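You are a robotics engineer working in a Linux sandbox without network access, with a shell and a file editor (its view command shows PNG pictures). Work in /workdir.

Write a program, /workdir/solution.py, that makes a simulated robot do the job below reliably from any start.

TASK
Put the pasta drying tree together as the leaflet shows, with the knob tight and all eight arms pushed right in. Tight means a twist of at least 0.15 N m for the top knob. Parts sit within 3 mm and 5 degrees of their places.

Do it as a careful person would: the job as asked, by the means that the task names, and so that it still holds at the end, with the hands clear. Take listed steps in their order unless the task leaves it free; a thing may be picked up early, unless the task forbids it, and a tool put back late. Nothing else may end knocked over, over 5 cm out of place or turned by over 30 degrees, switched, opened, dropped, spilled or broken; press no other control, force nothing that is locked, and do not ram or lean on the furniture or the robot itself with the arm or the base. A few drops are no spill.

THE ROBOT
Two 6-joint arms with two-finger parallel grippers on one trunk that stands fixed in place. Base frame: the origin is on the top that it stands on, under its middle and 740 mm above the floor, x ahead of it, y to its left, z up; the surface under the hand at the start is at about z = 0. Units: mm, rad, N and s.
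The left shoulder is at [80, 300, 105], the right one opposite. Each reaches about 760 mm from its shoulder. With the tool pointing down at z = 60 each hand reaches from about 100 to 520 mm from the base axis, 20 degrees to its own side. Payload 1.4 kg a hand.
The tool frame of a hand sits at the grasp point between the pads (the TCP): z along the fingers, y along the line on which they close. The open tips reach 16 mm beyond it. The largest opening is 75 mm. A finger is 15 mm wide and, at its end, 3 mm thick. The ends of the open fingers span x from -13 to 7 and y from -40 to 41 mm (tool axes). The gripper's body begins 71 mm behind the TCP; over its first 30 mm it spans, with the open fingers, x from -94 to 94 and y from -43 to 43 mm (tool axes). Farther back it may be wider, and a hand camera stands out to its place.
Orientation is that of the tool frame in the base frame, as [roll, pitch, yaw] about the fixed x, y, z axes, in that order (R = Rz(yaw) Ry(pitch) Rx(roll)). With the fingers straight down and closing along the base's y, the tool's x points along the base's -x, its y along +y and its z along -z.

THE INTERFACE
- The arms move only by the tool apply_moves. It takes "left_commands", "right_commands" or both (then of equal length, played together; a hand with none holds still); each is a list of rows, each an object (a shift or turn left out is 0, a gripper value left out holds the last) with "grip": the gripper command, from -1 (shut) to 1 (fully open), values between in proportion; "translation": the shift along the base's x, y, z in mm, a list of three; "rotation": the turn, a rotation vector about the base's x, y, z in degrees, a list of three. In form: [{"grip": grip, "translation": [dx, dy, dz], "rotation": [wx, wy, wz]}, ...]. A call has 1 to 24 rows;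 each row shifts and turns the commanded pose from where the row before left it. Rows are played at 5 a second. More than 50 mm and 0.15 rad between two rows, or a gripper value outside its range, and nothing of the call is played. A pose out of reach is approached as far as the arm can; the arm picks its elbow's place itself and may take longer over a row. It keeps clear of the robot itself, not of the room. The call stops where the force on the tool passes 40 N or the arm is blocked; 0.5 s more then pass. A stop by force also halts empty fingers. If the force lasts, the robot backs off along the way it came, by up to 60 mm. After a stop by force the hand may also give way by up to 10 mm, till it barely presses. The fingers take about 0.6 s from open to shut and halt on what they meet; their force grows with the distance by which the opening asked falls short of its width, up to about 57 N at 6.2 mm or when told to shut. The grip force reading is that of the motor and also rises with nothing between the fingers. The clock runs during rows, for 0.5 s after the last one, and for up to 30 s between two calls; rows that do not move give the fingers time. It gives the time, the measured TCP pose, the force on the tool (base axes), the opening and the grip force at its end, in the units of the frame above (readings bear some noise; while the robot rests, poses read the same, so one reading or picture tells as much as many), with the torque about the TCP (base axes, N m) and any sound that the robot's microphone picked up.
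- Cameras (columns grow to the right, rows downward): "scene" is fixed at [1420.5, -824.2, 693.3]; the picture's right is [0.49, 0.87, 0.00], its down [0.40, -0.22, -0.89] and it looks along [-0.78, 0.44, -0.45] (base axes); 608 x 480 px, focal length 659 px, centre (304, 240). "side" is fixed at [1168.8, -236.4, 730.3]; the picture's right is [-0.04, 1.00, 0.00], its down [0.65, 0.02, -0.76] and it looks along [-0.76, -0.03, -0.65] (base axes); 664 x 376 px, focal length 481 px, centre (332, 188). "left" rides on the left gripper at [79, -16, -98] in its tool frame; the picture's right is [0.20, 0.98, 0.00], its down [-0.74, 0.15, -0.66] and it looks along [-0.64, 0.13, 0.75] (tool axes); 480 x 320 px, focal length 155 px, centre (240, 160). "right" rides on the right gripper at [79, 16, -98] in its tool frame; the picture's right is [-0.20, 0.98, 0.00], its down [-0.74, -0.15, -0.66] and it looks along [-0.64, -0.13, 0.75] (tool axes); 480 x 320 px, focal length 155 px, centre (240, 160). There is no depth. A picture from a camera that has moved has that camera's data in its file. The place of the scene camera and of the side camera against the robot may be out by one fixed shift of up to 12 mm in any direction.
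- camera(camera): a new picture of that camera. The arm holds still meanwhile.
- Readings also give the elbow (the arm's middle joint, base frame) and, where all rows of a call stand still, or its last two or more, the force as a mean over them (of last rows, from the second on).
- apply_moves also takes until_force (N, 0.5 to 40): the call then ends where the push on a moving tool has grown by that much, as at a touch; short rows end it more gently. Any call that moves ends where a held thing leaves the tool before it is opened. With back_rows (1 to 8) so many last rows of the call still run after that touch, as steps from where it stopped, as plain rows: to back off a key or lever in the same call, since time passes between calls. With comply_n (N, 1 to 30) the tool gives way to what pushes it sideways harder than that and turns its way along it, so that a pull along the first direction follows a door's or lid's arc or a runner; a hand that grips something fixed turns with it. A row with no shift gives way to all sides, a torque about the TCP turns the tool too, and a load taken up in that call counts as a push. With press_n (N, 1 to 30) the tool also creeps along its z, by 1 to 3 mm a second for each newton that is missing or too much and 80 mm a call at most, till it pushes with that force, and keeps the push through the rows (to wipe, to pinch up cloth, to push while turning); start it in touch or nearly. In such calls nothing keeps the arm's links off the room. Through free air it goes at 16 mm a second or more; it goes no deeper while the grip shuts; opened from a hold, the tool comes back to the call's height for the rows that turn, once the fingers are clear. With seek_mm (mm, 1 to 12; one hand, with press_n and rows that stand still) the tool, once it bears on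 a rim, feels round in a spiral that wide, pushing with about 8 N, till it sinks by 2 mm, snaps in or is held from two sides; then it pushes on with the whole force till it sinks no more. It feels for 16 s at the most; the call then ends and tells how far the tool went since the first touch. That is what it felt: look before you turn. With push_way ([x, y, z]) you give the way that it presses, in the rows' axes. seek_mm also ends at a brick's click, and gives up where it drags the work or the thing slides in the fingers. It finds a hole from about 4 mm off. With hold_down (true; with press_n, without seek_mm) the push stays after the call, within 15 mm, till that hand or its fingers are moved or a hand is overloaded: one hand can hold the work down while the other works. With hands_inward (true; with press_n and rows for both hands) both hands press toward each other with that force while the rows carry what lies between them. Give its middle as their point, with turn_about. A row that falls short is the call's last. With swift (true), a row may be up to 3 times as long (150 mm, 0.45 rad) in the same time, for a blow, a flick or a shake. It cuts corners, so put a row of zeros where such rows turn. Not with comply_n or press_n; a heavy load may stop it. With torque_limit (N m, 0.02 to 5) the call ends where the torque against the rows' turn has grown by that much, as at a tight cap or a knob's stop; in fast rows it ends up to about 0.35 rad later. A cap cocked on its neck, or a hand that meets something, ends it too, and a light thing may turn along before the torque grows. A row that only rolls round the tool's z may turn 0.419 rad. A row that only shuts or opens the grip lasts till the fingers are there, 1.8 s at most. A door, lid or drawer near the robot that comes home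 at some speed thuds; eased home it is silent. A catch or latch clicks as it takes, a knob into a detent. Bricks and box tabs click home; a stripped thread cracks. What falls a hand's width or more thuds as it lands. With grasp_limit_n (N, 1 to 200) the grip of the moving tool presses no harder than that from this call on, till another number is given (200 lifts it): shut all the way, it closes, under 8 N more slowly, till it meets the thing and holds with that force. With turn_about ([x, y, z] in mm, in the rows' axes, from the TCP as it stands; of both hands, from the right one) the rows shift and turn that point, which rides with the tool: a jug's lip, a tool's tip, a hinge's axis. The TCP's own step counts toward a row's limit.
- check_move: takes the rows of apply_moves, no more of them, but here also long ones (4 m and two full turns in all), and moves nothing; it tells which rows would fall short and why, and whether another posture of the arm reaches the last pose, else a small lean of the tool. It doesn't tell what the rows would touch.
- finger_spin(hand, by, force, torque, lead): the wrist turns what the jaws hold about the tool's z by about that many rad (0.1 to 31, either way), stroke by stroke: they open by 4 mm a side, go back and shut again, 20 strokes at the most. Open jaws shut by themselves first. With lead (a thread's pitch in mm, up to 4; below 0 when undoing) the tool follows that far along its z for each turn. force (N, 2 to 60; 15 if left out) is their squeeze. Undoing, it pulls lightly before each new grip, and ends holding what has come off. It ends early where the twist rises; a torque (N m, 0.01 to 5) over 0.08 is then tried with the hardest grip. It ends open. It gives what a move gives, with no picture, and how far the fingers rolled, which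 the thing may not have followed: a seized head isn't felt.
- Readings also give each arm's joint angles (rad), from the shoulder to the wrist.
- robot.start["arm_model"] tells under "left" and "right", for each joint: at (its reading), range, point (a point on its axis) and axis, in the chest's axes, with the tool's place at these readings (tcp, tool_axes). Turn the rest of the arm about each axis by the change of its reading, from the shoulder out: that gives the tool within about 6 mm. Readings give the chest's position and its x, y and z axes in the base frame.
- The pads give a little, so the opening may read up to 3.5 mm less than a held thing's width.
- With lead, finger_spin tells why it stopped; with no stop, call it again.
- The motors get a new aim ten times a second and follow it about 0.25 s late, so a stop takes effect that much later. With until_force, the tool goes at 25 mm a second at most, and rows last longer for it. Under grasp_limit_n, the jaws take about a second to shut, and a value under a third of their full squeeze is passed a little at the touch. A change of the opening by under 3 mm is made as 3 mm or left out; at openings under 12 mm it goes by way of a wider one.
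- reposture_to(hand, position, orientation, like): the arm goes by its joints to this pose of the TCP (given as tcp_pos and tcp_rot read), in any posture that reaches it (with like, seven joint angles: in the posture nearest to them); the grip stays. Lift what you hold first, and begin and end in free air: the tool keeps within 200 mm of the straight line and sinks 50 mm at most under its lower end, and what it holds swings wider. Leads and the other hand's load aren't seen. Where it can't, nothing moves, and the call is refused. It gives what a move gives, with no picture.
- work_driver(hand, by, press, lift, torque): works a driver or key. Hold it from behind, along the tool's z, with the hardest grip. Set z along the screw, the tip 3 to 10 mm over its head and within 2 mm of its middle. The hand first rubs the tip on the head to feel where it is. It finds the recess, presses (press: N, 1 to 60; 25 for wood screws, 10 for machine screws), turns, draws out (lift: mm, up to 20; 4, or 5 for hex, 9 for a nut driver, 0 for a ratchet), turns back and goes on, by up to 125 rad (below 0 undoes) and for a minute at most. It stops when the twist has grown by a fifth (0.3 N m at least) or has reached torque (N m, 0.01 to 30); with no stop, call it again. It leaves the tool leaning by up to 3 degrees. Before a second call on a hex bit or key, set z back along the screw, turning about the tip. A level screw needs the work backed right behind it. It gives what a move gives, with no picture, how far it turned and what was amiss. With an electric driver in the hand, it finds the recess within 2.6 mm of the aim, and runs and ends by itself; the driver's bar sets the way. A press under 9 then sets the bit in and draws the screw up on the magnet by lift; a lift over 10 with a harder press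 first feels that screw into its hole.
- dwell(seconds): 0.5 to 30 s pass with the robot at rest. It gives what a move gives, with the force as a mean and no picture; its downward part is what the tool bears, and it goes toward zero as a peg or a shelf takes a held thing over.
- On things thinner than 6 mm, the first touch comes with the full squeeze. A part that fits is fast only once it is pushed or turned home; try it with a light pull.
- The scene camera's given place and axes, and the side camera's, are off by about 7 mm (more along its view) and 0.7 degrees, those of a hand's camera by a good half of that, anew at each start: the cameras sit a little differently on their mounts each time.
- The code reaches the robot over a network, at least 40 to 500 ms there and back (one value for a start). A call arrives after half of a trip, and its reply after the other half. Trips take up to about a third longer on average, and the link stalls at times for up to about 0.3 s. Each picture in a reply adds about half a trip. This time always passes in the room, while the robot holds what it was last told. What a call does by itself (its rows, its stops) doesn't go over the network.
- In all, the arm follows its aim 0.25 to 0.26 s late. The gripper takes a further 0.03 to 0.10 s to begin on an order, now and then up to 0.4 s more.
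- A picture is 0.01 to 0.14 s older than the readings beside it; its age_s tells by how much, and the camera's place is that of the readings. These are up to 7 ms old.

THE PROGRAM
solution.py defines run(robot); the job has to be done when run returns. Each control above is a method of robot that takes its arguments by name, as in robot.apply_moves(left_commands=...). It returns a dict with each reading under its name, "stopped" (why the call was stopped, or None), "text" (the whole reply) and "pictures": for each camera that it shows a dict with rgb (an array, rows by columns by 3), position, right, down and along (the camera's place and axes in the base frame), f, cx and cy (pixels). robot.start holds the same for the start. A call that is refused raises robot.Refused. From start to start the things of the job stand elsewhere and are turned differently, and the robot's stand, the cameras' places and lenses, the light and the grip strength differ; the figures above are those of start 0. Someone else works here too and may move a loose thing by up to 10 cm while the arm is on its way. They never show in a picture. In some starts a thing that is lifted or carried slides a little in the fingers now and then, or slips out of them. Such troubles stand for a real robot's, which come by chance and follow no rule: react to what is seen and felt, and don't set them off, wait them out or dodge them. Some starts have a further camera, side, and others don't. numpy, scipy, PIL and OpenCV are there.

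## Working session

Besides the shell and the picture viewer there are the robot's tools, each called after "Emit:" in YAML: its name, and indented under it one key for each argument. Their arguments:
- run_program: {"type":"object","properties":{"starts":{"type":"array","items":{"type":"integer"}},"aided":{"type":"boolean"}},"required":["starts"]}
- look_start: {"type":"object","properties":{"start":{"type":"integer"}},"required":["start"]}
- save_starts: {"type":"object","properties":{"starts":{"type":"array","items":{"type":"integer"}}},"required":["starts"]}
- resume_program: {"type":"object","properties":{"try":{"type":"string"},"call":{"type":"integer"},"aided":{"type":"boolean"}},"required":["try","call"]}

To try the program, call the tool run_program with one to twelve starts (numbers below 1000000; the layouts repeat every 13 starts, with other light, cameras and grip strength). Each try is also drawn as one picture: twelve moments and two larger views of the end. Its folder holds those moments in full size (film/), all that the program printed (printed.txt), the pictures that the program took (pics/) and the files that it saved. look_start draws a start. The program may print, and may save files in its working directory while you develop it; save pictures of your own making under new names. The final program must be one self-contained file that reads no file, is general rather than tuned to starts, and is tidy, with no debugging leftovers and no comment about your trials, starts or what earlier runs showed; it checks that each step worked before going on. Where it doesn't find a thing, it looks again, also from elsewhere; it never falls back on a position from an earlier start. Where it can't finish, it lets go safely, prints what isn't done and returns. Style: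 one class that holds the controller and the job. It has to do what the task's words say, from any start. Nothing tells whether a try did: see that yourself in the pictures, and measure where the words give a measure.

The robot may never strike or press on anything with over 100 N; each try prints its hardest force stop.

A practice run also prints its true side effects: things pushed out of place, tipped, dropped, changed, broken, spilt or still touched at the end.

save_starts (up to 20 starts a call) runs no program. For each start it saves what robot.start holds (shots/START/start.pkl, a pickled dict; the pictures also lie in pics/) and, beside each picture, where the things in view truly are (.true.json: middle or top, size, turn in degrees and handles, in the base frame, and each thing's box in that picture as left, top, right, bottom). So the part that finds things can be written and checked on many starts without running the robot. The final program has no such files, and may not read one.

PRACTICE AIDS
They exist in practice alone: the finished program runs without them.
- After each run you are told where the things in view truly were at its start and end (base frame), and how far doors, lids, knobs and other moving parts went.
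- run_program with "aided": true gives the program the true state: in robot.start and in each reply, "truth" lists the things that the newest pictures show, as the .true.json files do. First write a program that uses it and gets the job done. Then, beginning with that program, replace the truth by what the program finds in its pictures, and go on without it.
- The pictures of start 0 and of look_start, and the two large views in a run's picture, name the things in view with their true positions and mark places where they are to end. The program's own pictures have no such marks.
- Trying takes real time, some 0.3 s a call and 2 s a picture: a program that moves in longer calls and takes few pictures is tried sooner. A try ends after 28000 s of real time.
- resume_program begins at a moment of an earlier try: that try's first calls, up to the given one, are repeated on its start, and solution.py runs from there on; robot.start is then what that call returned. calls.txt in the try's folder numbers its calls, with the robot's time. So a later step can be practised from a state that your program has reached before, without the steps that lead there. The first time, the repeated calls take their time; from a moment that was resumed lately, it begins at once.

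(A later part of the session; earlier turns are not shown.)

```bash
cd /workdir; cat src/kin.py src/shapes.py
```

```text
"""Puts a pasta drying tree together with two arms.

A Kalman filter holds the places of all parts together with the errors of the arms and cameras, and
is corrected by matching the parts' edges in every picture. Grasps, viewpoints and paths are chosen
by trying many of them against a model of the room. Lengths are in mm, angles in rad, forces in N.
"""
import re
from collections import Counter, namedtuple
from contextlib import suppress
from functools import lru_cache, partial

import cv2
import numpy as np
from scipy import ndimage
from scipy.optimize import linear_sum_assignment
from scipy.sparse.csgraph import dijkstra
from scipy.spatial import ConvexHull
from scipy.spatial.transform import Rotation

EX, EY, EZ = np.eye(3)
DEG = np.pi / 180
HANDS = ('left', 'right')
OTHER = {'left': 'right', 'right': 'left'}


# ---------------------------------------------------------------- poses (4 x 4, alone or in stacks)

def dot(a, b):
    return np.einsum('...i,...i', a, b)


def norm(v):
    return np.sqrt(dot(v, v))


def unit(v):
    v = np.asarray(v, float)
    return v / (norm(v)[..., None] + 1e-12)


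def wrap(a, period=2 * np.pi):
    return (a + period / 2) % period - period / 2


def pose(R=np.eye(3), p=(0, 0, 0)):
    R, p = np.asarray(R), np.asarray(p)
    T = np.zeros(np.broadcast_shapes(R.shape[:-2], p.shape[:-1]) + (4, 4))
    T[..., :3, :3], T[..., :3, 3], T[..., 3, 3] = R, p, 1
    return T


def shift(x=0.0, y=0.0, z=0.0):
    return pose(p=np.stack(np.broadcast_arrays(x, y, z), -1))


def plane_turn(i, j, angle):
    T = np.tile(np.eye(4), np.shape(angle) + (1, 1))
    T[..., i, i] = T[..., j, j] = np.cos(angle)
    T[..., j, i], T[..., i, j] = np.sin(angle), -np.sin(angle)
    return T


def rx(angle):
    return plane_turn(1, 2, angle)


def ry(angle):
    return plane_turn(2, 0, angle)


def rz(angle):
    return plane_turn(0, 1, angle)


def inv(T):
    R = np.swapaxes(T[..., :3, :3], -1, -2)
    return pose(R, -(R @ T[..., :3, 3:])[..., 0])


def apply(T, points):
    return np.asarray(points, float) @ T[:3, :3].T + T[:3, 3]


def rotvec(T):
    return Rotation.from_matrix(T[..., :3, :3]).as_rotvec()


def twist(x):
    """The pose of a small move: a shift and a rotation vector."""
    return pose(Rotation.from_rotvec(x[..., 3:]).as_matrix(), x[..., :3])


def untwist(T):
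    return np.concatenate([T[..., :3, 3], rotvec(T)], -1)


def adjoint(T):
    """Takes a small move from T's own frame to the outer one."""
    A = np.zeros((6, 6))
    A[:3, :3] = A[3:, 3:] = T[:3, :3]
    A[:3, 3:] = np.cross(T[:3, 3], T[:3, :3].T).T
    return A


def sigmas(shifts, degrees):
    return np.r_[np.broadcast_to(shifts, 3), np.broadcast_to(degrees, 3) * DEG]


def scatter(sigma, frame=np.eye(4)):
    """The covariance of an unknown small move that is given in the axes of a frame."""
    A = adjoint(frame)
    return A @ np.diag(sigma ** 2) @ A.T


def moved(T, by):
    """T shifted along the outer axes."""
    return pose(T[..., :3, :3], T[..., :3, 3] + by)


def yaw_of(T):
    return np.arctan2(T[..., 1, 0] - T[..., 0, 1], T[..., 0, 0] + T[..., 1, 1])


def blend(A, B, share):
    """The poses these shares of the way from A to B."""
    return A @ twist(np.multiply.outer(share, untwist(inv(A) @ B)))


def gap(A, B):
    """Distance and angle between poses."""
    c = (np.sum(A[..., :3, :3] * B[..., :3, :3], (-1, -2)) - 1) / 2
    return norm(A[..., :3, 3] - B[..., :3, 3]), np.arccos(np.clip(c, -1, 1))


def grid(*values):
    """All combinations of the values, as one flat array for each."""
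    return [g.ravel() for g in np.meshgrid(*values, indexing='ij')]


def circle(n):
    return np.arange(n) * 2 * np.pi / n


# ---------------------------------------------------------------- the arms

# Joints: azimuth, shoulder, elbow, wrist pitch, wrist yaw, roll.
BASE = {'left': np.array([60.0, 300.0, 0.0]), 'right': np.array([60.0, -300.0, 0.0])}
LINKS = np.array([(0, 0, 0), (20, 0, 105), (0, 0, 264), (-60, 0, 245), (0, 0, 74), (0, 0, 0)], float)
AXES = (2, 1, 1, 1, 0, 2)
TOOL = np.array([44.0, 0.0, 166.3])
Q_LOW = np.array([-2.58, -1.0, 0.30, -1.535, -1.53, -2.059])
Q_HIGH = np.array([2.58, 2.05, 3.05, 1.535, 1.53, 2.059])
STIFFNESS = 1000 * np.array([80, 80, 80, 10, 10, 10.0])
FRICTION, LOAD_FRICTION = np.array([0.32, 0.53, 0.75, 0.7, 0.65, 0.55]), np.array([0, 7, 6, 33, 33, 0]) / 1e5
SAG = np.array([0, 0, -0.3, 0.15, 0, 0]) * DEG
MASSES = ((1, 1.4, (0, 0, 132)), (2, 1.0, (-30, 0, 122)), (3, 0.45, (0, 0, 37)), (4, 0.4, (0, 0, 0)),
          (5, 0.7, (9, 0, 71)))


def chain(hand, q, links=LINKS):
    """The frames of the six joints, and of the tool."""
    q = np.asarray(q)
    frames = [pose(p=BASE[hand])]
    for i, axis in enumerate(AXES):
        step = (rx, ry, rz)[axis](q[..., i])
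        step[..., :3, 3] = links[i]
        frames.append(frames[-1] @ step)
    return frames[1:] + [frames[-1] @ pose(p=TOOL)]


def fk(hand, q):
    return chain(hand, q)[-1]


def ik(hand, T):
    """Joint angles for tool poses. Limits aren't applied; too far a pose gives a straight elbow."""
    R = T[..., :3, :3]
    wrist = T[..., :3, 3] - R @ TOOL - BASE[hand]
    azimuth = np.arctan2(wrist[..., 1], wrist[..., 0])
    L = rz(-azimuth)[..., :3, :3] @ R
    pitch = np.arctan2(L[..., 0, 2], L[..., 2, 2]) % (2 * np.pi)
    r = norm(wrist[..., :2]) - LINKS[1, 0] - LINKS[4, 2] * np.sin(pitch)
    z = wrist[..., 2] - LINKS[1, 2] - LINKS[4, 2] * np.cos(pitch)
    upper, fore = norm(LINKS[2:4])
    bend = np.arccos(np.clip((r * r + z * z - upper ** 2 - fore ** 2) / (2 * upper * fore), -1, 1))
    shoulder = np.arctan2(r, z) - np.arctan2(fore * np.sin(bend), upper + fore * np.cos(bend))
    elbow = bend - np.arctan2(LINKS[3, 0], LINKS[3, 2])
    return np.stack([azimuth, shoulder, elbow, wrap(pitch - shoulder - elbow),
                     np.arcsin(np.clip(-L[..., 1, 2], -1, 1)), np.arctan2(L[..., 1, 0], L[..., 1, 1])], -1)


def leeway(q):
    """How far the joints are from their nearest limit."""
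    return np.minimum(q - Q_LOW, Q_HIGH - q).min(-1)


def screws(frames):
    """The small move, in the base frame, that each joint makes per rad."""
    axes = np.array([F[:3, a] for F, a in zip(frames, AXES)])
    return np.vstack([np.cross([F[:3, 3] for F in frames[:6]], axes).T, axes.T])


def torques(frames, point, force, joints=6):
    """What a force at a point asks of the joints, in N mm."""
    return np.r_[force, np.cross(point, force)] @ screws(frames) * (np.arange(6) < joints)


def weight_torques(frames):
    return sum(torques(frames, apply(frames[i], at), -9.81 * mass * EZ, i + 1) for i, mass, at in MASSES)


def friction(hand, q):
    """How far each joint stays behind its command."""
    return (FRICTION + LOAD_FRICTION * np.abs(weight_torques(chain(hand, q)))) * DEG


def read_pose(reply, hand):
    return pose(Rotation.from_euler('xyz', reply[hand + '_tcp_rot']).as_matrix(), reply[hand + '_tcp_pos'])


# The arm as balls (x, y, z, radius), for a finger and by the frame that carries them.
FINGER_BALLS = np.array([(x, r, z, r) for z, r, xs in (
    (14.5, 1.6, (-5, 0.5, 5.5)), (6, 2.2, (-13, -4, 5)), (-4, 3, (-21, -8, 4)), (-15, 4.2, (-31, -14, 3)),
    (-27, 6.5, (-38, -19, 1)), (-40, 9, (-49, -25, -2)), (-56, 12, (-60, -32, -5)),
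    (-64, 11, (-82,))) for x in xs])
HAND_BALLS = np.array([(x, y, -82, 15) for x in (-80, -44, -14) for y in (-35, -12, 12, 35)]
                      + [(-44, 0, z, 33) for z in (-105, -135, -165)]
                      + [(5, 4, -140, 12), (27, 8, -132, 12), (48, 12, -124, 12), (66, 15, -116, 12),
                         (85, 18, -106, 20)], float)
LINK_BALLS = {1: np.array([(0, 0, z, 48) for z in (20, 80, 140, 200, 264)], float),
              2: np.array([(-60, 0, z, 42) for z in (10, 60, 110, 160, 205, 245)], float),
              3: np.array([(0, 0, 35, 40), (-35, 0, 74, 38), (-72, 0, 74, 38)], float)}

STAND_BALLS = np.array([(0, 0, 25, 45), (0, 0, 68, 45)] + [(25 - 0.34 * z, 0, z, 28) for z in range(100, 700, 25)]
                       + [(60, y, z, 55) for y in (-300, 300) for z in (20, 70)], float)


def carry(T, balls):
    """Where balls are that these poses carry."""
    return balls[:, :3] @ np.swapaxes(T[..., :3, :3], -1, -2) + T[..., None, :3, 3]


def hand_balls(hand, opening):
    finger = FINGER_BALLS + [0, opening / 2, 0, 0]
    return np.vstack([finger, finger * [1, -1, 1, 1], HAND_BALLS * [1, 1 if hand == 'right' else -1, 1, 1]])


def to_segment(points, a, b):
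    """Distance from points (stack, n, 3) to segments (stack, 3)."""
    run, offset = (b - a)[..., None, :], points - a[..., None, :]
    along, length = (offset @ np.swapaxes(run, -1, -2))[..., 0], dot(run, run)
    share = np.clip(along / length, 0, 1)
    return np.sqrt(np.abs(dot(offset, offset) - share * (2 * along - share * length)))


def distances(a, b):
    """Distances between two sets of points."""
    return np.sqrt(np.abs(dot(a, a)[..., None] + dot(b, b) - 2 * a @ b.T))


def box_corners(boxes):
    return (boxes[:, None, 0] + boxes[:, None, 1] * np.transpose(grid(*[(-1, 1)] * 3))).reshape(-1, 3)


def to_boxes(points, boxes):
    """Signed distance from points to the nearest of some boxes in their own axes."""
    nearest = np.inf
    for middle, half in boxes:
        x, y, z = (np.abs(points[..., i] - middle[i]) - half[i] for i in range(3))
        outside = np.sqrt(np.maximum(x, 0) ** 2 + np.maximum(y, 0) ** 2 + np.maximum(z, 0) ** 2)
        nearest = np.minimum(nearest, outside + np.minimum(np.maximum(np.maximum(x, y), z), 0))
    return nearest


# ---------------------------------------------------------------- models of the parts

class Shape:
    """A thing's model in its own frame: edges to match, solids that hide, boxes and balls that collide."""

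    STEP = 2.0

    def __init__(self, colour, weight=0.0, symmetries=np.eye(4)[None]):
        self.colour, self.weight, self.symmetries = colour, weight, symmetries
        self.solids, self.cones, self.edges, self.boxes, self.balls = [], [], [], [], []
        self.rests, self.grasps, self.creases = [], [], True

    def solid(self, lo, hi, cuts=()):
        """A box, cut by further planes (normal, offset)."""
        planes = [(*n, d) for n, d in zip(np.vstack([np.eye(3), -np.eye(3)]), [*hi, *(-np.array(lo, float))])]
        self.solids.append(np.array(planes + [(*unit(n), d / norm(n)) for n, d in cuts]))

    def block(self, lo, hi):
        """A box that collides, filled with balls for when it is carried."""
        lo, hi = np.array(lo, float), np.array(hi, float)
        self.boxes.append([(lo + hi) / 2, (hi - lo) / 2])
        r = min(hi - lo) / 2
        counts = np.ceil((hi - lo - 2 * r) / (1.5 * r)).astype(int) + 1
        self.balls += [(*p, r) for p in zip(*grid(*[np.linspace(a + r, b - r, n) for a, b, n in zip(lo, hi, counts)]))]

    def edge(self, a, b, n1, n2):
        a, b = np.array(a, float), np.array(b, float)
        n = max(1, int(norm(b - a) / self.STEP + 0.37))
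        self.edges += [[a + s * (b - a), (b - a) / n, unit(n1), unit(n2)] for s in (np.arange(n) + 0.5) / n]

    def square(self, T, half, hole=False):
        """The rim of a square face, or of a square hole, that looks along T's z axis."""
        for side in T @ rz(circle(4)):
            self.edge(*apply(side, [(half, -half, 0), (half, half, 0)]), T[:3, 2], side[:3, 0] * (-1 if hole else 1))

    def bar(self, half, z0, z1, ends=(True, True)):
        """A square bar along z."""
        self.solid((-half, -half, z0), (half, half, z1))
        self.block((-half, -half, z0), (half, half, z1))
        for T in rz(circle(4)):
            self.edge(*apply(T, [(half, half, z0), (half, half, z1)]), T[:3, 0], T[:3, 1])
        for end, T in zip(ends, (shift(z=z0) @ rx(np.pi), shift(z=z1))):
            if end:
                self.square(T, half)

    def rim(self, T, radius, n1, n2):
        """A circle about T's z axis; the normals beside it are given as (outward, along z)."""
        n = int(2 * np.pi * radius / self.STEP) // 4 * 4 + 4
        for R in (T @ rz(circle(n)))[:, :3, :3]:
            self.edges.append([T[:3, 3] + radius * R[:, 0], R[:, 1] * 2 * np.pi * radius / n,
                               R @ unit([n1[0], 0, n1[1]]), R @ unit([n2[0], 0, n2[1]])])

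    def turned(self, profile):
        """A turned body, given by (radius, z) from bottom to top."""
        steps = list(zip(profile, profile[1:]))
        normals = [(0, -1)] + [(b[1] - a[1], a[0] - b[0]) for a, b in steps] + [(0, 1)]
        for (r, z), n1, n2 in zip(profile, normals, normals[1:]):
            self.rim(shift(z=z), r, n1, n2)
        for (r0, z0), (r1, z1) in steps:
            self.cones.append((r0, z0, r1, z1))
            slope, r = (r0 - r1) / (z1 - z0), max(r0, r1)
            self.solid((-r, -r, z0), (r, r, z1),
                       [((np.cos(a), np.sin(a), slope), 0.97 * r0 + slope * z0) for a in circle(10)])
        r = max(r for r, _ in profile)
        self.block((-r, -r, profile[0][1]), (r, r, profile[-1][1]))

    def pinch(self, width, places, frame=np.eye(4), depths=(5, 0, -4, -8)):
        """Grasps that close along the frame's y axis, coming from all round it. A place is (point, cost)."""
        for point, extra in places:
            for angle, depth in zip(*grid(circle(72), depths)):
                T = pose(p=point) @ frame @ ry(angle) @ shift(z=depth)
                self.grasps.append((T, width, extra + max(0, -depth) ** 2 / 40))

    def leaves_room(self, grasp):
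        balls = hand_balls('right', grasp[1] + 8)
        return np.min(to_boxes(apply(grasp[0], balls[:, :3]), self.boxes) - balls[:, 3]) > 3

    def finish(self):
        self.edges = np.reshape(self.edges, (-1, 4, 3))
        self.boxes, self.balls = np.reshape(self.boxes, (-1, 2, 3)), np.reshape(self.balls, (-1, 4))
        size = max(len(s) for s in self.solids)
        self.planes = np.array([np.vstack([s] + [s[:1]] * (size - len(s))) for s in self.solids])
        points = np.vstack([self.edges[:, 0], self.balls[:, :3]])
        self.middle = (points.min(0) + points.max(0)) / 2
        ends = [self.edges[:, 0] + k * self.edges[:, 1] for k in (0.5, -0.5)]
        ends = np.vstack(ends) if len(self.edges) else box_corners(self.boxes)
        self.corners = ends[ConvexHull(ends.round(1)).vertices]
        self.radius = norm(points - self.middle).max() + (10 if self.creases else 70)
        self.grasps = [np.array(column) for column in zip(*filter(self.leaves_room, self.grasps))]
        self.rests = [moved(T, -apply(T, self.middle) * [1, 1, 0] - apply(T, points)[:, 2].min() * EZ)
                      for T in self.rests]
        return self

    def contours(self, eye):
        """Edge points that face the eye: place, step along the edge, and the outward way (zero at a crease)."""
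        P, D, N1, N2 = self.edges.transpose(1, 0, 2)
        view = unit(eye - P)
        f1, f2 = np.sum(N1 * view, 1), np.sum(N2 * view, 1)
        front, back = np.maximum(f1, f2), np.minimum(f1, f2)
        sharp = (np.sum(N1 * N2, 1) < 0.6) & self.creases
        keep = (front > 0) & ((back < 0) | (sharp & (back > 0.12)))
        found = [(P[keep], D[keep], ((N1 + N2) * (back < 0)[:, None])[keep])]
        for r0, z0, r1, z1 in self.cones:
            c = (r0 + (r1 - r0) / (z1 - z0) * (eye[2] - z0)) / max(norm(eye[:2]), 1e-6)
            if abs(c) < 1:
                n = max(1, int((z1 - z0) / self.STEP + 0.37))
                share = ((np.arange(n) + 0.5) / n)[:, None]
                for a in np.arctan2(eye[1], eye[0]) + np.arccos(c) * np.array([1, -1]):
                    out = np.array([np.cos(a), np.sin(a), 0])
                    start, run = r0 * out + z0 * EZ, (r1 - r0) * out + (z1 - z0) * EZ
                    found.append((start + share * run, np.tile(run / n, (n, 1)), np.tile(out, (n, 1))))
        return [np.vstack(part) for part in zip(*found)]

    def hides(self, eye, points, grow=-0.3):
        """Which of the points lie behind or inside this shape, seen from the eye."""
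        hidden = np.zeros(len(points), bool)
        near = to_segment(self.middle[None], eye[None], points)[:, 0] < self.radius + max(grow, 0)
        if near.any():
            normals = self.planes[..., :3]
            rate = np.tensordot(points[near] - eye, normals, (1, 2))
            t = (self.planes[..., 3] + grow - normals @ eye) / np.where(np.abs(rate) < 1e-9, 1e-9, rate)
            enter = np.where(rate < 0, t, 0).max(2).clip(0)
            leave = np.where(rate >= 0, t, 1).min(2).clip(None, 1)
            hidden[near] = (enter < leave).any(1)
        return hidden


class Group:
    """Shapes in fixed poses that lie on the table together and are matched as one."""

    colour, rests = 'wood', [np.eye(4)]

    def __init__(self, members):
        self.members = members
        corners = np.vstack([apply(T, shape.corners) for shape, T in members])
        self.corners = corners[ConvexHull(corners.round()).vertices]
        self.middle = (corners.min(0) + corners.max(0)) / 2

    def contours(self, eye):
        found = []
        for shape, T in self.members:
            P, D, out = shape.contours(apply(inv(T), eye))
            found.append((apply(T, P), D @ T[:3, :3].T, out @ T[:3, :3].T))
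        return [np.vstack(part) for part in zip(*found)]

    def hides(self, eye, points):
        return np.any([shape.hides(apply(inv(T), eye), apply(inv(T), points)) for shape, T in self.members], 0)


SIDES = [np.eye(4), rx(np.pi / 2), rx(np.pi), rx(-np.pi / 2)]


def foot_shape(upper):
    s = Shape('pale', 1.3, rz(circle(2)))
    notch, flat, toe, hole = 20.5, 44, 16, 10.4
    z0, z1 = (15, 30) if upper else (0, 15)
    half = [(notch, 15), (notch, 0), (120, 0), (120, toe), (flat, 30)] if upper else \
        [(120, 0), (120, toe), (flat, 30), (notch, 30), (notch, 15)]
    side = np.array(half + [(-x, z) for x, z in half[::-1]], float)
    runs = np.roll(side, -1, 0) - side
    normals = np.stack([runs[:, 1], 0 * runs[:, 0], -runs[:, 0]], 1)
    for i, (x, z) in enumerate(side):
        s.edge((x, -20, z), (x, 20, z), normals[i - 1], normals[i])
        for y in (-20, 20):
            s.edge((x, y, z), (x + runs[i, 0], y, z + runs[i, 1]), normals[i], (0, y, 0))
    s.square(shift(z=z1), hole, hole=True)
    s.square(shift(z=z0) @ rx(np.pi), hole, hole=True)
    slope = (30 - toe) / (120 - flat)
    for k in (1, -1):
        s.solid((-120, -20, 0), (120, 20, 30), [((-k, 0, 0), -notch), ((k * slope, 0, 1), 30 + slope * flat)])
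        s.solid((-flat, -20, z0), (flat, 20, z1), [((-k, 0, 0), -hole)])
        s.solid((-flat, -20, z0), (flat, 20, z1), [((0, -k, 0), -hole)])
    s.block((-75, -20, 0), (75, 20, 30))
    s.block((-120, -20, 0), (120, 20, 24))
    s.pinch(40, [((x, 0, 16), abs(x) / 30) for x in (-62, -48, -36, 36, 48, 62)])
    s.rests = SIDES
    return s.finish()


def post_shape():
    s = Shape('pale', 1.0, rz(circle(4)))
    s.bar(10, 0, 28, (True, False))
    s.bar(14, 28, 208)
    s.bar(6.9, 208, 290, (False, True))
    s.turned([(3, 290), (3, 300)])
    s.pinch(28, [((0, 0, z), abs(z - 130) / 40) for z in (80, 105, 130, 155, 180)])
    s.rests = SIDES[1:2]
    return s.finish()


def hub_shape(colour, turn):
    """A hub in the frame of its faces; its square hole is turned against them."""
    s = Shape(colour, 0.5, np.vstack([rz(circle(4)), shift(z=26) @ rx(np.pi) @ rz(circle(4))]))
    s.bar(29, 0, 26)
    s.solids.clear()
    for T in rz(circle(4)):
        s.solid((-29, -29, 0), (29, 29, 26), [(-(rz(turn) @ T)[:3, 0], -7.3)])
        s.rim(T @ shift(28.3, 0, 13) @ ry(np.pi / 2), 6.5, (0, 1), (-1, 0))
    s.square(shift(z=26) @ rz(turn), 7.3, hole=True)
    s.square(rx(np.pi) @ rz(turn), 7.3, hole=True)
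    s.pinch(58, [((x, 0, 13), abs(x) / 20) for x in (-14, 0, 14)])
    s.pinch(58, [((x, 0, 18), 4) for x in (-21, 21)], depths=(-12,))
    s.pinch(26, [((-14, 0, 13), 1.0)], rx(np.pi / 2))
    s.rests = SIDES[:2]
    return s.finish()


def collar_shape():
    s = Shape('pale', 0.15, np.vstack([rz(circle(24)), shift(z=30) @ rx(np.pi) @ rz(circle(24))]))
    s.turned([(17.9, 0), (17.9, 30)])
    s.rim(shift(z=30), 10.2, (0, 1), (-1, 0))
    s.rim(shift(z=0), 10.2, (0, -1), (-1, 0))
    s.pinch(36, [((0, 0, 15), 0.0)])
    s.rests = SIDES[:2]
    return s.finish()


def knob_shape():
    s = Shape('dark', 0.2, rz(circle(24)))
    s.turned([(13.7, 0), (13.7, 11.5), (16.8, 17), (16.8, 27), (9, 35)])
    s.pinch(34, [((0, 0, 22), 0.0)])
    s.rests = [np.eye(4), rx(np.pi), rx(np.pi / 2 - 0.18)]
    return s.finish()


def dowel_shape():
    s = Shape('pale', 0.12, np.vstack([rz(circle(24)), rx(np.pi) @ rz(circle(24))]))
    s.turned([(5, -85), (6, -83), (6, 83), (5, 85)])
    s.pinch(12, [((0, 0, z), abs(z) / 25) for z in (-25, 0, 25)], depths=(0, -4, -8, -12))
    s.rests = SIDES[1:2]
    return s.finish()


def rack_shape():
    """The rest that four dowels lie on, side by side along x."""
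    s = Shape('pale')
    for lo, hi in (((-64, -56, 0), (64, -44, 17)), ((-64, 44, 0), (64, 56, 17)), ((-12, -44, 0), (12, 44, 5))):
        s.solid(lo, hi)
        s.block(lo, hi)
    return s.finish()


@lru_cache(maxsize=8)
def fingers_shape(opening):
    """Both fingers in the tool's frame. Only their silhouettes are matched."""
    s = Shape('robot')
    s.creases = False
    sections = ((-5.8, 8.1, 1.5, 14), (-27.3, 9.1, 6, -15.3), (-45.8, 10.4, 16.7, -44), (-62, 11, 24, -66))
    for side in (1, -1):
        ends = np.array([[(x0, 0, z), (x1, 0, z), (x1, y, z), (x0, y, z)] for x0, x1, y, z in sections])
        ends = (ends + [0, opening / 2, 0]) * [1, side, 1]
        for a, b in zip(ends[:2], ends[1:]):
            faces = side * np.cross(np.roll(b, -1, 0) - b, a - b)
            for i in range(4):
                s.edge(a[i], b[i], faces[i - 1], faces[i])
        for a, b in ((ends[0] + 2 * EZ, ends[1]), (ends[1], ends[3])):
            s.solids.append(ConvexHull(np.vstack([a, b])).equations * [1, 1, 1, -1])
    s.solid((-85, -55, -100), (12, 55, -52))
    return s.finish()
```

```bash
cd /workdir; cat src/picture.py src/finder.py src/room.py
```

```text
# ---------------------------------------------------------------- pictures

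def ramp(value, zero, one):
    return np.clip((value - zero) / (one - zero), 0, 1)


class Picture:
    """A camera picture with its pinhole model; the pose has x right, y down and z along the view."""

    WAYS = 8

    def __init__(self, shot):
        self.image = cv2.GaussianBlur(np.asarray(shot['rgb'], np.float32), (0, 0), 0.6)
        self.f = shot['f']
        self.centre = np.array([shot['cx'] - 0.5, shot['cy'] - 0.5])
        self.size = np.array(self.image.shape[1::-1])
        u, _, vt = np.linalg.svd(np.stack([shot['right'], shot['down'], shot['along']], 1))
        self.pose = pose(u @ vt, shot['position'])
        red, green, blue = np.log(self.image + 4).transpose(2, 0, 1)
        self.tones = np.stack([red - green, blue - green, green], -1)
        across, down = (cv2.Sobel(self.image, cv2.CV_32F, i, 1 - i) / 8 for i in (1, 0))
        xx, xy, yy = (np.sum(a * b, 2) for a, b in ((across, across), (across, down), (down, down)))
        steps = [np.sqrt(np.abs(np.cos(a) ** 2 * xx + np.sin(2 * a) * xy + np.sin(a) ** 2 * yy), dtype=np.float32)
                 for a in circle(self.WAYS) / 2]
        self.edges = np.array([cv2.GaussianBlur(ramp(step - steps[i - self.WAYS // 2], 1.0, 9.0), (0, 0), 1.0)
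                               for i, step in enumerate(steps)])
        self.colours = {}

    def classify(self, table):
        """Tells wood, table and robot apart, given the table's tones in this camera."""
        red, blue, light = (self.tones - np.float32(table)).transpose(2, 0, 1)
        glare = ramp(self.image[..., 0], 238, 248) * ramp(blue, 0.09, 0.03)
        wood = np.maximum(glare, ramp(red - 0.7 * blue, 0.2, 0.34) * ramp(red, 0.1, 0.2))
        self.colours = {'wood': wood, 'pale': wood * ramp(light, -1.7, -1.2),
                        'dark': np.maximum(wood * ramp(light, 0.2, -0.1), ramp(light, -0.9, -1.3)),
                        'robot': ramp(light, 0.0, -0.4) * ramp(red, 0.42, 0.32),
                        'table': ramp(np.hypot(red, 0.8 * blue), 0.11, 0.07) * ramp(light, -1.3, -1.0)}

    def project(self, points):
        return self.centre + self.f * points[..., :2] / np.maximum(points[..., 2:], 1e-3)

    def inside(self, pixels, border=2):
        return np.all((pixels >= border) & (pixels <= self.size - 1 - border), -1)

    def sample(self, image, pixels):
        pixels = np.ascontiguousarray(pixels, np.float32)
        return cv2.remap(image, pixels, None, cv2.INTER_LINEAR, borderMode=cv2.BORDER_REPLICATE)

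    def on_plane(self, camera, height=0.0):
        """Where each pixel's ray meets a level plane; far away if it doesn't."""
        flat = (np.stack(np.meshgrid(*map(np.arange, self.size)), -1) - self.centre) / self.f
        rays = flat @ camera[:3, :2].T + camera[:3, 2]
        return camera[:2, 3] + rays[..., :2] * (camera[2, 3] - height) / np.maximum(-rays[..., 2:], 1e-3)


class Outline:
    """The edges that a shape shows in a picture, and their fit to that picture."""

    def __init__(self, picture, shape, X, hidden):
        """X is the shape's pose in the camera's frame; hidden tells which points there other things cover."""
        self.picture, self.shape = picture, shape
        eye = inv(X)[:3, 3]
        P, D, out = shape.contours(eye)
        seen = apply(X, P)
        pixels = picture.project(seen)
        length = norm(picture.project(apply(X, P + D)) - pixels)
        keep = np.flatnonzero((seen[:, 2] > 20) & picture.inside(pixels, 4) & (length > 0.05))
        spacing = max(1.5, length[keep].sum() / 260)
        keep = keep[np.diff(np.cumsum(length[keep]) // spacing, prepend=-1) > 0]
        keep = keep[~shape.hides(eye, P[keep])]
        keep = keep[~hidden(seen[keep])]
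        self.points, self.steps, self.outward = P[keep], D[keep], out[keep]
        self.lengths = np.maximum(length[keep], spacing)
        self.outer = self.outward.any(1)
        self.length = self.lengths.sum()

    def at(self, X):
        """Pixels, outward normals, and how the pixels follow a small move of the shape."""
        picture, seen = self.picture, apply(X, self.points)
        pixels = picture.project(seen)
        lens = np.concatenate([np.tile(picture.f * np.eye(2), (len(seen), 1, 1)),
                               (picture.centre - pixels)[..., None]], 2) @ X[:3, :3] / seen[:, 2, None, None]
        normals = unit(np.einsum('nij,nj->ni', lens, self.steps))[:, ::-1] * [1, -1]
        normals[np.einsum('ni,nij,nj->n', normals, lens, self.outward) < 0] *= -1
        return pixels, normals, np.concatenate([lens, np.cross(self.points[:, None], lens)], 2)

    def spread(self, X, cov):
        """The ways in which the pose is unsure (columns, one sigma each), and the pixels that each amounts to."""
        _, normals, flow = self.at(X)
        rows = np.einsum('ni,nij->nj', normals, flow)
        root = np.linalg.cholesky(cov + 1e-12 * np.eye(6))
        sizes, ways = np.linalg.eigh(root.T @ rows.T @ rows @ root / len(rows))
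        return root @ ways, np.sqrt(sizes.clip(0))

    def guesses(self, X, cov, rng):
        """The few poses within the uncertainty at which the outline lies best on edges."""
        ways, sizes = self.spread(X, cov)
        if sizes[-1] < 0.7:
            return [X]
        picture, some = self.picture, slice(None, None, 1 + len(self.points) // 70)
        pixels, normals, flow = (a[some] for a in self.at(X))
        draws = 1.3 * rng.standard_normal((int(min(9000, 3 * np.prod(1 + 3 * sizes))), 6)) * (sizes > 0.35)
        draws[0] = 0
        shifted = pixels + (draws @ (flow @ ways).reshape(-1, 6).T).reshape(len(draws), -1, 2)
        u, v = np.clip(np.rint(shifted).astype(np.int32), 0, picture.size - 1).transpose(2, 0, 1)
        way = np.rint(np.arctan2(normals[:, 1], normals[:, 0]) / np.pi * picture.WAYS).astype(int) % picture.WAYS
        colour = picture.sample(picture.colours[self.shape.colour], shifted - 1.5 * normals * self.outer[some, None])
        score = np.mean((0.25 + picture.edges[way, v, u]) * colour, 1) - 0.004 * np.sum(draws ** 2, 1)
        found = []
        for _ in range(3):
            best = draws[score.argmax()]
            found.append(X @ twist(ways @ best))
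            score[norm((draws - best) * sizes) < 2.5] = -1
            if score.max() < 0:
                break
        return found

    def offsets(self, pixels, normals, reach):
        """How far along its normal each point finds an edge, and how clear that edge is."""
        picture, along = self.picture, np.arange(-reach - 1, reach + 1.1, 0.5)
        profile = picture.sample(picture.image, pixels[:, None] + along[:, None] * normals[:, None])
        step = norm(profile[:, 2:] - profile[:, :-2])
        peaks = (step[:, 1:-1] >= step[:, :-2]) & (step[:, 1:-1] > step[:, 2:])
        score = np.minimum(step[:, 1:-1], 30) * peaks * np.exp(-0.5 * (along[2:-2] / reach) ** 2)
        i, j = np.arange(len(score)), score.argmax(1)
        a, b, c = step[i, j], step[i, j + 1], step[i, j + 2]
        offset = along[j + 2] + np.clip(0.25 * (a - c) / np.minimum(a - 2 * b + c, -1e-6), -0.5, 0.5)
        inner = pixels + (offset - 1.5 * self.outer)[:, None] * normals
        colour = picture.sample(picture.colours[self.shape.colour], inner[None])[0]
        return offset, ramp(score[i, j], 4, 14) * ramp(colour, 0.1, 0.5)

    def refine(self, X, prior, cov, reaches):
        """Draws the pose onto the edges. Gives it, the share of edges found, and what they tell of prior's error."""
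        stiffness = np.linalg.inv(cov + 1e-12 * np.eye(6))
        for reach in reaches:
            pixels, normals, flow = self.at(X)
            offset, clear = self.offsets(pixels, normals, reach)
            rows, so_far, x = np.einsum('ni,nij->nj', normals, flow), untwist(inv(prior) @ X), np.zeros(6)
            for _ in range(3):
                weight = clear * np.minimum(self.lengths, 3) / (1 + ((offset - rows @ x) * 2.5 / reach) ** 2) ** 2
                information, pull = rows.T @ (rows * weight[:, None]), rows.T @ (weight * offset)
                x = np.linalg.solve(information + stiffness, pull - stiffness @ so_far)
            X = X @ twist(x)
        worth = self.lengths * np.where(self.outer, 1, 0.35)
        share = np.sum(worth * ramp(clear, 0, 0.5) * ramp(np.abs(offset - rows @ x), 1.2, 0.6)) / worth.sum()
        return X, share, information, information @ so_far + pull


def match(picture, shape, X, cov, hidden, rng, outline=None):
    """Fits a shape whose pose in the camera's frame is about X. Gives what refine gives and the edges' length."""
    outline = outline or Outline(picture, shape, X, hidden)
    if outline.length < 20:
        return None
    fits = [outline.refine(guess, X, cov, (3, 2)) for guess in outline.guesses(X, cov, rng)]
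    best = max(fits, key=lambda fit: fit[1])[0]
    if gap(best, X)[0] > 0.7 or gap(best, X)[1] > DEG:
        outline = Outline(picture, shape, best, hidden)
    return (*outline.refine(best, X, cov, (2, 1.5, 1.5)), outline.length) if outline.length >= 20 else None


# ---------------------------------------------------------------- finding things that lie on the table

def hull(pixels):
    return cv2.convexHull(np.float32(pixels))


def centroid(polygon):
    moments = cv2.moments(polygon)
    return np.array([moments['m10'], moments['m01']]) / max(moments['m00'], 1e-6)


def overlap(a, b):
    """The share of their union that two convex polygons have in common."""
    common = cv2.intersectConvexConvex(a, b)[0]
    return common / (cv2.contourArea(a) + cv2.contourArea(b) - common)


class Finder:
    """Tells what the patches of wood in one picture are, and how they lie."""

    ANYWHERE = sigmas((40, 40, 0.3), (0.2, 0.2, 5))

    def __init__(self, picture, camera, doubt, hidden):
        """doubt is the covariance of the camera's pose; hidden tells which points in its frame are covered."""
        self.picture, self.camera, self.doubt, self.hidden = picture, camera, doubt, hidden

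    def ground(self, pixels, height):
        rays = (pixels - self.picture.centre) / self.picture.f @ self.camera[:3, :2].T + self.camera[:3, 2]
        return self.camera[:3, 3] + rays * (self.camera[2, 3] - height) / np.maximum(-rays[..., 2:], 1e-3)

    def silhouette(self, shape, X):
        return hull(self.picture.project(apply(X, shape.corners)))

    def patches(self, known):
        """The outlines and colours of the patches of wood on the table, less the known (shape, pose) pairs."""
        picture = self.picture
        taken = np.zeros(picture.size[::-1], np.uint8)
        for shape, T in known:
            X = inv(self.camera) @ T
            if apply(X, shape.corners)[:, 2].min() > 5:
                cv2.fillConvexPoly(taken, np.int32(self.silhouette(shape, X).round()), 1)
        taken = cv2.dilate(taken, np.ones((5, 5))) > 0
        wood = cv2.morphologyEx(np.uint8(picture.colours['wood'] > 0.5), cv2.MORPH_CLOSE, np.ones((2, 2)))
        count, labels, boxes, centres = cv2.connectedComponentsWithStats(np.uint8((wood > 0) & ~taken))
        for label in range(1, count):
            far = norm(self.ground(centres[label], 15) - self.camera[:3, 3])
            if boxes[label, 4] < max(45, (18 * picture.f / far) ** 2) or far > 5 * picture.f:
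                continue
            patch = np.uint8(labels == label)
            ring = (cv2.dilate(patch, np.ones((11, 11))) > cv2.dilate(patch, np.ones((5, 5)))) & ~taken
            table = ring & (picture.colours['table'] > 0.5)
            if table.sum() > 0.4 * ring.sum():
                light = picture.tones[..., 2]
                yield hull(np.argwhere(patch)[:, ::-1]), np.percentile(light[patch > 0], 80) - np.median(light[table])

    def guesses(self, outline, shape, rest):
        """The two poses in which a shape that rests this way would cover a patch best: (overlap, pose)."""
        centre, back, middle = centroid(outline), inv(self.camera), apply(rest, shape.middle)
        corners = cv2.boxPoints(cv2.minAreaRect(np.float32(self.ground(outline[:, 0], 15)[:, :2])))
        yaws = rz(np.arctan2(*(corners[1] - corners[0])[::-1]) + circle(24))
        fits = []
        for T in moved(yaws @ moved(rest, -middle), self.ground(centre, middle[2])):
            drawn = self.silhouette(shape, back @ T)
            if 0.4 < cv2.contourArea(drawn) / (cv2.contourArea(outline) + 1) < 2.2:
                aside = centre - centroid(drawn)
                fits.append((overlap(np.float32(drawn + aside), outline),
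                             moved(T, self.ground(centre + aside, middle[2]) - self.ground(centre, middle[2]))))
        return sorted(fits, key=lambda fit: -fit[0])[:2]

    def leeway(self, shape, T):
        """How far a guessed pose may be off, as a covariance in the shape's frame."""
        middle = apply(T, shape.middle)
        sight = middle - self.camera[:3, 3]
        level, view = inv(T) @ pose(p=middle), adjoint(inv(T))
        cov = view @ self.doubt @ view.T + scatter(self.ANYWHERE, level)
        across = np.linalg.svd(sight[None])[2][1:] @ adjoint(inv(level))[:3]
        noise = (1.5 + 1.5 * norm(sight) / self.picture.f) ** 2 * np.eye(2)
        return cov - cov @ across.T @ np.linalg.solve(across @ cov @ across.T + noise, across @ cov)

    def identify(self, outline, tone, kinds, rng):
        """Which of the named shapes a patch is: (name, guessed pose, fit); None unless one is clearly the best."""
        guesses = [(cover, name, i, T) for name, shape in kinds.items()
                   if (tone < -0.2 if shape.colour == 'dark' else tone > -0.35)
                   for i, rest in enumerate(shape.rests) for cover, T in self.guesses(outline, shape, rest)]
        enough = max([0.55] + [guess[0] - 0.17 for guess in guesses])
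        scores, verdicts = {None: 0.67}, {}
        for cover, name, i, T in guesses:
            shape = kinds[name]
            fit = cover > enough and match(self.picture, shape, inv(self.camera) @ T, self.leeway(shape, T),
                                           self.hidden, rng)
            if fit:
                score = fit[1] - 0.5 * (1 - overlap(self.silhouette(shape, fit[0]), outline)) + 0.04 * (i == 0)
                if score > scores.get((name, i), 0):
                    scores[name, i], verdicts[name, i] = score, (name, T, fit)
        best, *others = sorted(scores, key=scores.get, reverse=True)
        self.scores = scores #D
        return verdicts[best] if best and scores[best] - scores[others[0]] > 0.05 else None


# ---------------------------------------------------------------- where the arms can go

JOINT_REACH = np.array([450, 420, 330, 240, 180, 110.0])


class Room:
    """The table, what stands on it besides the parts, and the free ways between these."""

    CELL, CORNER, CELLS, TALLEST = 10.0, np.array([-400.0, -1100.0, 0.0]), (140, 160), 290
    FOOTPRINTS = (((0, 0), 75), (BASE['left'][:2], 125), (BASE['right'][:2], 125))
    LEEWAY, ELBOW_ROOM = 5 * DEG, 16

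    def __init__(self, world, rng):
        self.world, self.rng = world, rng
        self.views, self.refused = [], {hand: [] for hand in HANDS}
        self.forgive()
        self.cells = self.CORNER[:2] + self.CELL * np.indices(self.CELLS).transpose(1, 2, 0)
        self.table, self.wall = np.zeros(self.CELLS), (EX, -200.0)
        self.set_heights(np.full(self.CELLS, self.TALLEST))

    def forgive(self):
        """Forgets the postures in which a step has failed, and the extra room that the arms had to give each other."""
        self.shunned, self.elbow_room = {hand: [] for hand in HANDS}, self.ELBOW_ROOM

    def set_heights(self, heights):
        self.heights = heights
        filled = (np.arange(40) * self.CELL <= heights[..., None]) & (heights[..., None] > 0)
        self.space = (ndimage.distance_transform_edt(~filled, self.CELL) - self.CELL).astype(np.float32)

    def lookup(self, field, points):
        cells = (points - self.CORNER[:field.ndim]) / self.CELL
        return ndimage.map_coordinates(field, np.moveaxis(cells, -1, 0), order=1, mode='nearest')

    def note(self, name, picture):
        """Keeps what a picture tells of free space: wherever table or wood shows, nothing else stands."""
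        table = picture.colours['table'] > 0.5
        other = (~table & (picture.colours['wood'] < 0.5)).astype(np.uint8)
        broad = cv2.morphologyEx(other, cv2.MORPH_OPEN, np.ones((5, 5)))
        drawn = cv2.morphologyEx(broad & (picture.colours['robot'] < 0.5), cv2.MORPH_CLOSE, np.ones((21, 21)))
        free = table | ((broad | drawn) == 0)
        kinds = np.where(self.world.covered(name, picture), 0, 1 + free + table).astype(np.uint8)
        self.views.append((name, self.world.joints.get(name), picture.f, picture.centre, kinds))

    def with_leaflet(self, heights, solid, rim, facing):
        """Heights in which the leaflet leans back from its lower edge; that is sought among some cells."""
        edges = (shift(*self.cells[rim].T)[:, None] @ rz(facing + np.arange(-30, 31, 2) * DEG)).reshape(-1, 4, 4)
        strip = np.transpose(grid((8, 16, 30), np.arange(-200, 201, 25), 0))
        behind, before = (self.lookup(solid * 1.0, carry(edges, k * strip)[..., :2]).mean(1) for k in (-1, 1))
        self.leaflet_fit = (behind - before).max(), edges[(behind - before).argmax()] #D
        if np.max(behind - before, initial=0) < 0.7:
            return heights
        edge = edges[np.argmax(behind - before)]
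        ahead, aside = np.moveaxis((self.cells - edge[:2, 3]) @ edge[:2, :2], -1, 0)
        slope, near = np.clip(24 - 2 * ahead, 0, self.TALLEST), np.abs(ahead + 35) < 115
        heights = np.where(near & (np.abs(aside) < 185), slope, heights)
        return np.where(near & (np.abs(aside) < 350), np.minimum(heights, slope), heights)

    def remap(self):
        """Carves the fixed obstacles and the table's outline out of all noted pictures."""
        levels = np.arange(0, self.TALLEST, 20)
        voxels = np.concatenate([np.repeat(self.cells[:, :, None], len(levels), 2),
                                 np.broadcast_to(levels[:, None], self.CELLS + (len(levels), 1))], -1)
        votes = np.zeros((4,) + voxels.shape[:3], np.int16)
        for name, q, f, centre, kinds in self.views:
            camera = self.world.cameras[name].pose
            seen = apply(inv(camera if q is None else self.world.arm(name, q)[0] @ camera), voxels)
            pixels = np.rint(centre + f * seen[..., :2] / np.maximum(seen[..., 2:], 1e-3))
            shown = (seen[..., 2] > 30) & np.all((pixels >= 0) & (pixels < kinds.shape[::-1]), -1)
            shown &= (norm(seen) < 750) | (q is None)
            kind = np.zeros(shown.shape, np.uint8)
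            kind[shown] = kinds[tuple(pixels[shown].astype(int).T[::-1])]
            votes += kind == np.arange(4)[:, None, None, None]
        blocked, wood, table = votes[1:]
        green = ndimage.binary_opening(table[..., 0] > 0.5 * (wood + blocked)[..., 0], np.ones((3, 3)))
        labels, _ = ndimage.label(ndimage.binary_closing(green, np.ones((5, 5))))
        near = labels[(norm(self.cells - [150, -150]) < 250) & (labels > 0)]
        corners = np.int32(hull(np.argwhere(labels == np.bincount(near, minlength=1).argmax())[:, ::-1]))
        top = cv2.fillConvexPoly(np.zeros(self.CELLS, np.uint8), corners, 1) > 0
        self.dev = votes, green, top #D
        standing = wood + table <= 0.2 * blocked
        spots = self.cells[top]
        front = unit(np.linalg.eigh(np.cov(spots.T))[1][:, 0])
        front = min((rz(a)[:2, :2] @ front * np.sign(front[0]) for a in np.arange(-12, 13) * DEG),
                    key=lambda way: np.ptp(spots @ way))
        depth = self.cells @ front - min(spots @ front)
        own = np.any([norm(self.cells - centre) < radius for centre, radius in self.FOOTPRINTS], 0)
        solid = ndimage.binary_opening(standing[..., 0] & ~own & (top | (depth < 400)), np.ones((5, 5)))
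        overhang = ndimage.binary_dilation(solid, np.ones((11, 11))) & ~own
        standing &= solid[..., None] | (overhang[..., None] & (blocked > 1))
        standing = ndimage.binary_opening(standing, np.ones((3, 3, 1)))
        heights = np.minimum((standing * (levels + 20)).max(2), self.TALLEST)
        rim = solid & (depth > 150) & ndimage.binary_dilation(green, iterations=2)
        heights = self.with_leaflet(heights, solid, rim, np.arctan2(front[1], front[0]))
        self.wall = np.r_[front, 0], min(spots @ front)
        self.set_heights(heights)
        self.table = ndimage.distance_transform_edt(top & ~own & (heights == 0), self.CELL) - self.CELL

    def scene(self, skip=()):
        return [(part.shape, self.world.place(part)) for part in self.world.parts if part not in skip]

    @staticmethod
    def own_room(hand, frames, centres, radii, carried):
        """Distance to the robot's trunk and pole, and of the hand to its own arm."""
        base, front = BASE[hand], centres[:, :carried]
        room = [to_segment(centres, 0 * EZ, 68 * EZ) - 43 - radii,
                to_segment(centres, 25 * EX, np.array([-213.0, 0, 700])) - 28 - radii,
                to_segment(front, base, base + 87 * EZ) - 69 - radii[:carried],
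                to_segment(front, frames[1][:, :3, 3], frames[2][:, :3, 3]) - 35 - radii[:carried],
                to_boxes(front - base, np.array([[(0, 0, 0), (35, 100, 20)]])) - 10 - radii[:carried]]
        return np.hstack(room).min(1)

    def clearance(self, hand, q, opening, scene, held=None, others=()):
        """The room round an arm at these joint angles. held is (shape, pose in the tool), and others are more
        balls to keep from. With no scene, only the robot counts."""
        if len(q) > 400:
            return np.concatenate([self.clearance(hand, part, opening, scene, held, others)
                                   for part in np.array_split(q, len(q) // 400 + 1)])
        frames = chain(hand, q)
        groups = [(frames[6], hand_balls(hand, opening))] + ([(frames[6] @ held[1], held[0].balls)] if held else [])
        carried = sum(len(balls) for _, balls in groups)
        groups += [(frames[i], balls) for i, balls in LINK_BALLS.items()]
        centres = np.concatenate([carry(T, balls) for T, balls in groups], 1)
        radii = np.concatenate([balls[:, 3] for _, balls in groups])
        room = np.full(centres.shape[:2], 999.0)
        if scene is not None:
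            room = np.min([centres[..., 2], self.lookup(self.space, centres) - 3,
                           centres @ self.wall[0] - self.wall[1] - 10], 0)
        flat, sizes, least = centres.reshape(-1, 3), np.tile(radii, len(q)), room.reshape(-1)
        squares = dot(flat, flat)

        def within(middle, reach):
            return np.flatnonzero(squares - 2 * flat @ middle + middle @ middle < (sizes + reach + 45) ** 2)
        for shape, T in scene or ():
            near = within(apply(T, shape.middle), shape.radius)
            least[near] = np.minimum(least[near], to_boxes(apply(inv(T), flat[near]), shape.boxes))
        for at, extents in others:
            for some in np.array_split(np.arange(len(at)), len(at) // 24 + 1):
                middle = at[some].mean(0)
                near = within(middle, max(norm(at[some] - middle) + extents[some]) + self.elbow_room)
                apart = (distances(at[some], flat[near]) - extents[some, None]).min(0)
                least[near] = np.minimum(least[near], apart - self.elbow_room)
        room = np.minimum((room - radii).min(1), 3 * self.own_room(hand, frames, centres, radii, carried) - 3)
        for refused in self.refused[hand]:
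            room = np.minimum(room, norm((q - refused) * JOINT_REACH) - 25)
        return np.minimum(room, 45)

    def route(self, hand, start, goal, free, margin=22.0):
        """Joint angles to go by, in straight stretches that keep clear; None if there is no way."""
        ends = np.array([start, goal])
        at_ends = free(ends)

        def passable(a, b):
            q = np.linspace(a, b, int(norm((b - a) * JOINT_REACH) / 14) + 2)
            away = distances(q * JOINT_REACH, ends * JOINT_REACH)
            wanted = np.minimum(margin, (np.minimum(at_ends, 0.6 * at_ends) - 1.5 + 0.08 * away).min(1))
            return np.all(free(q[::5]) > wanted[::5]) and np.all(free(q) > wanted)
        if passable(start, goal):
            return ends
        for count, spread in ((150, 0.25), (400, 0.45), (900, 0.7)):
            share = np.clip(self.rng.uniform(-0.4, 1.4, (count, 1)), 0, 1)
            nodes = start + share * (goal - start) + spread * self.rng.uniform(0.3, 1.2, (count, 1)) * (
                self.rng.standard_normal((count, 6)) * [0.7, 0.7, 0.9, 1, 1, 1] - [0, 0.6, 0.4, 0, 0, 0])
            nodes = nodes[leeway(nodes) > 1.5 * self.LEEWAY]
            nodes = np.vstack([ends, nodes[free(nodes) > margin][:160]])
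            lengths = distances(nodes * JOINT_REACH, nodes * JOINT_REACH) + 30
            proven = set()
            for _ in range(count):
                costs, before = dijkstra(lengths, indices=0, return_predecessors=True)
                if np.isinf(costs[1]):
                    break
                path = [1]
                while path[-1]:
                    path.append(before[path[-1]])
                for step in zip(path, path[1:]):
                    if step not in proven and not passable(*nodes[list(step)]):
                        lengths[step] = lengths[step[::-1]] = 0
                        break
                    proven.add(step)
                else:
                    return nodes[path[::-1]]
        return None

    def viewpoints(self, hand, target, near, far, liking, count=9000):
        """Joint angles from which the hand's camera shows a point, best first. liking rates the camera's place."""
        rng, mount = self.rng, self.world.cameras[hand].pose
        away = unit(rng.standard_normal((count, 3)))
        away[:, 2] = np.abs(away[:, 2]) * 1.15 - 0.15
        away, distance = unit(away), rng.uniform(near, far, count)
        ray = unit(np.stack([rng.uniform(-0.8, 0.8, count), rng.uniform(-0.7, -0.3, count), np.ones(count)], 1))

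        def frame(z, hint):
            x = unit(np.cross(hint, z))
            return pose(np.stack([x, np.cross(z, x), z], -1))
        camera = moved(frame(-away, rng.standard_normal((count, 3))) @ inv(frame(ray, EY)),
                       target + away * distance[:, None])
        q = ik(hand, camera @ inv(mount))
        keep = leeway(q) > 1.6 * self.LEEWAY
        cost = (2 * (distance - near) / (far - near) + ray[:, 0] ** 2 - liking(away)
                + norm((q - self.world.joints[hand]) * JOINT_REACH) / 900)[keep]
        return q[keep][np.argsort(cost)]
```

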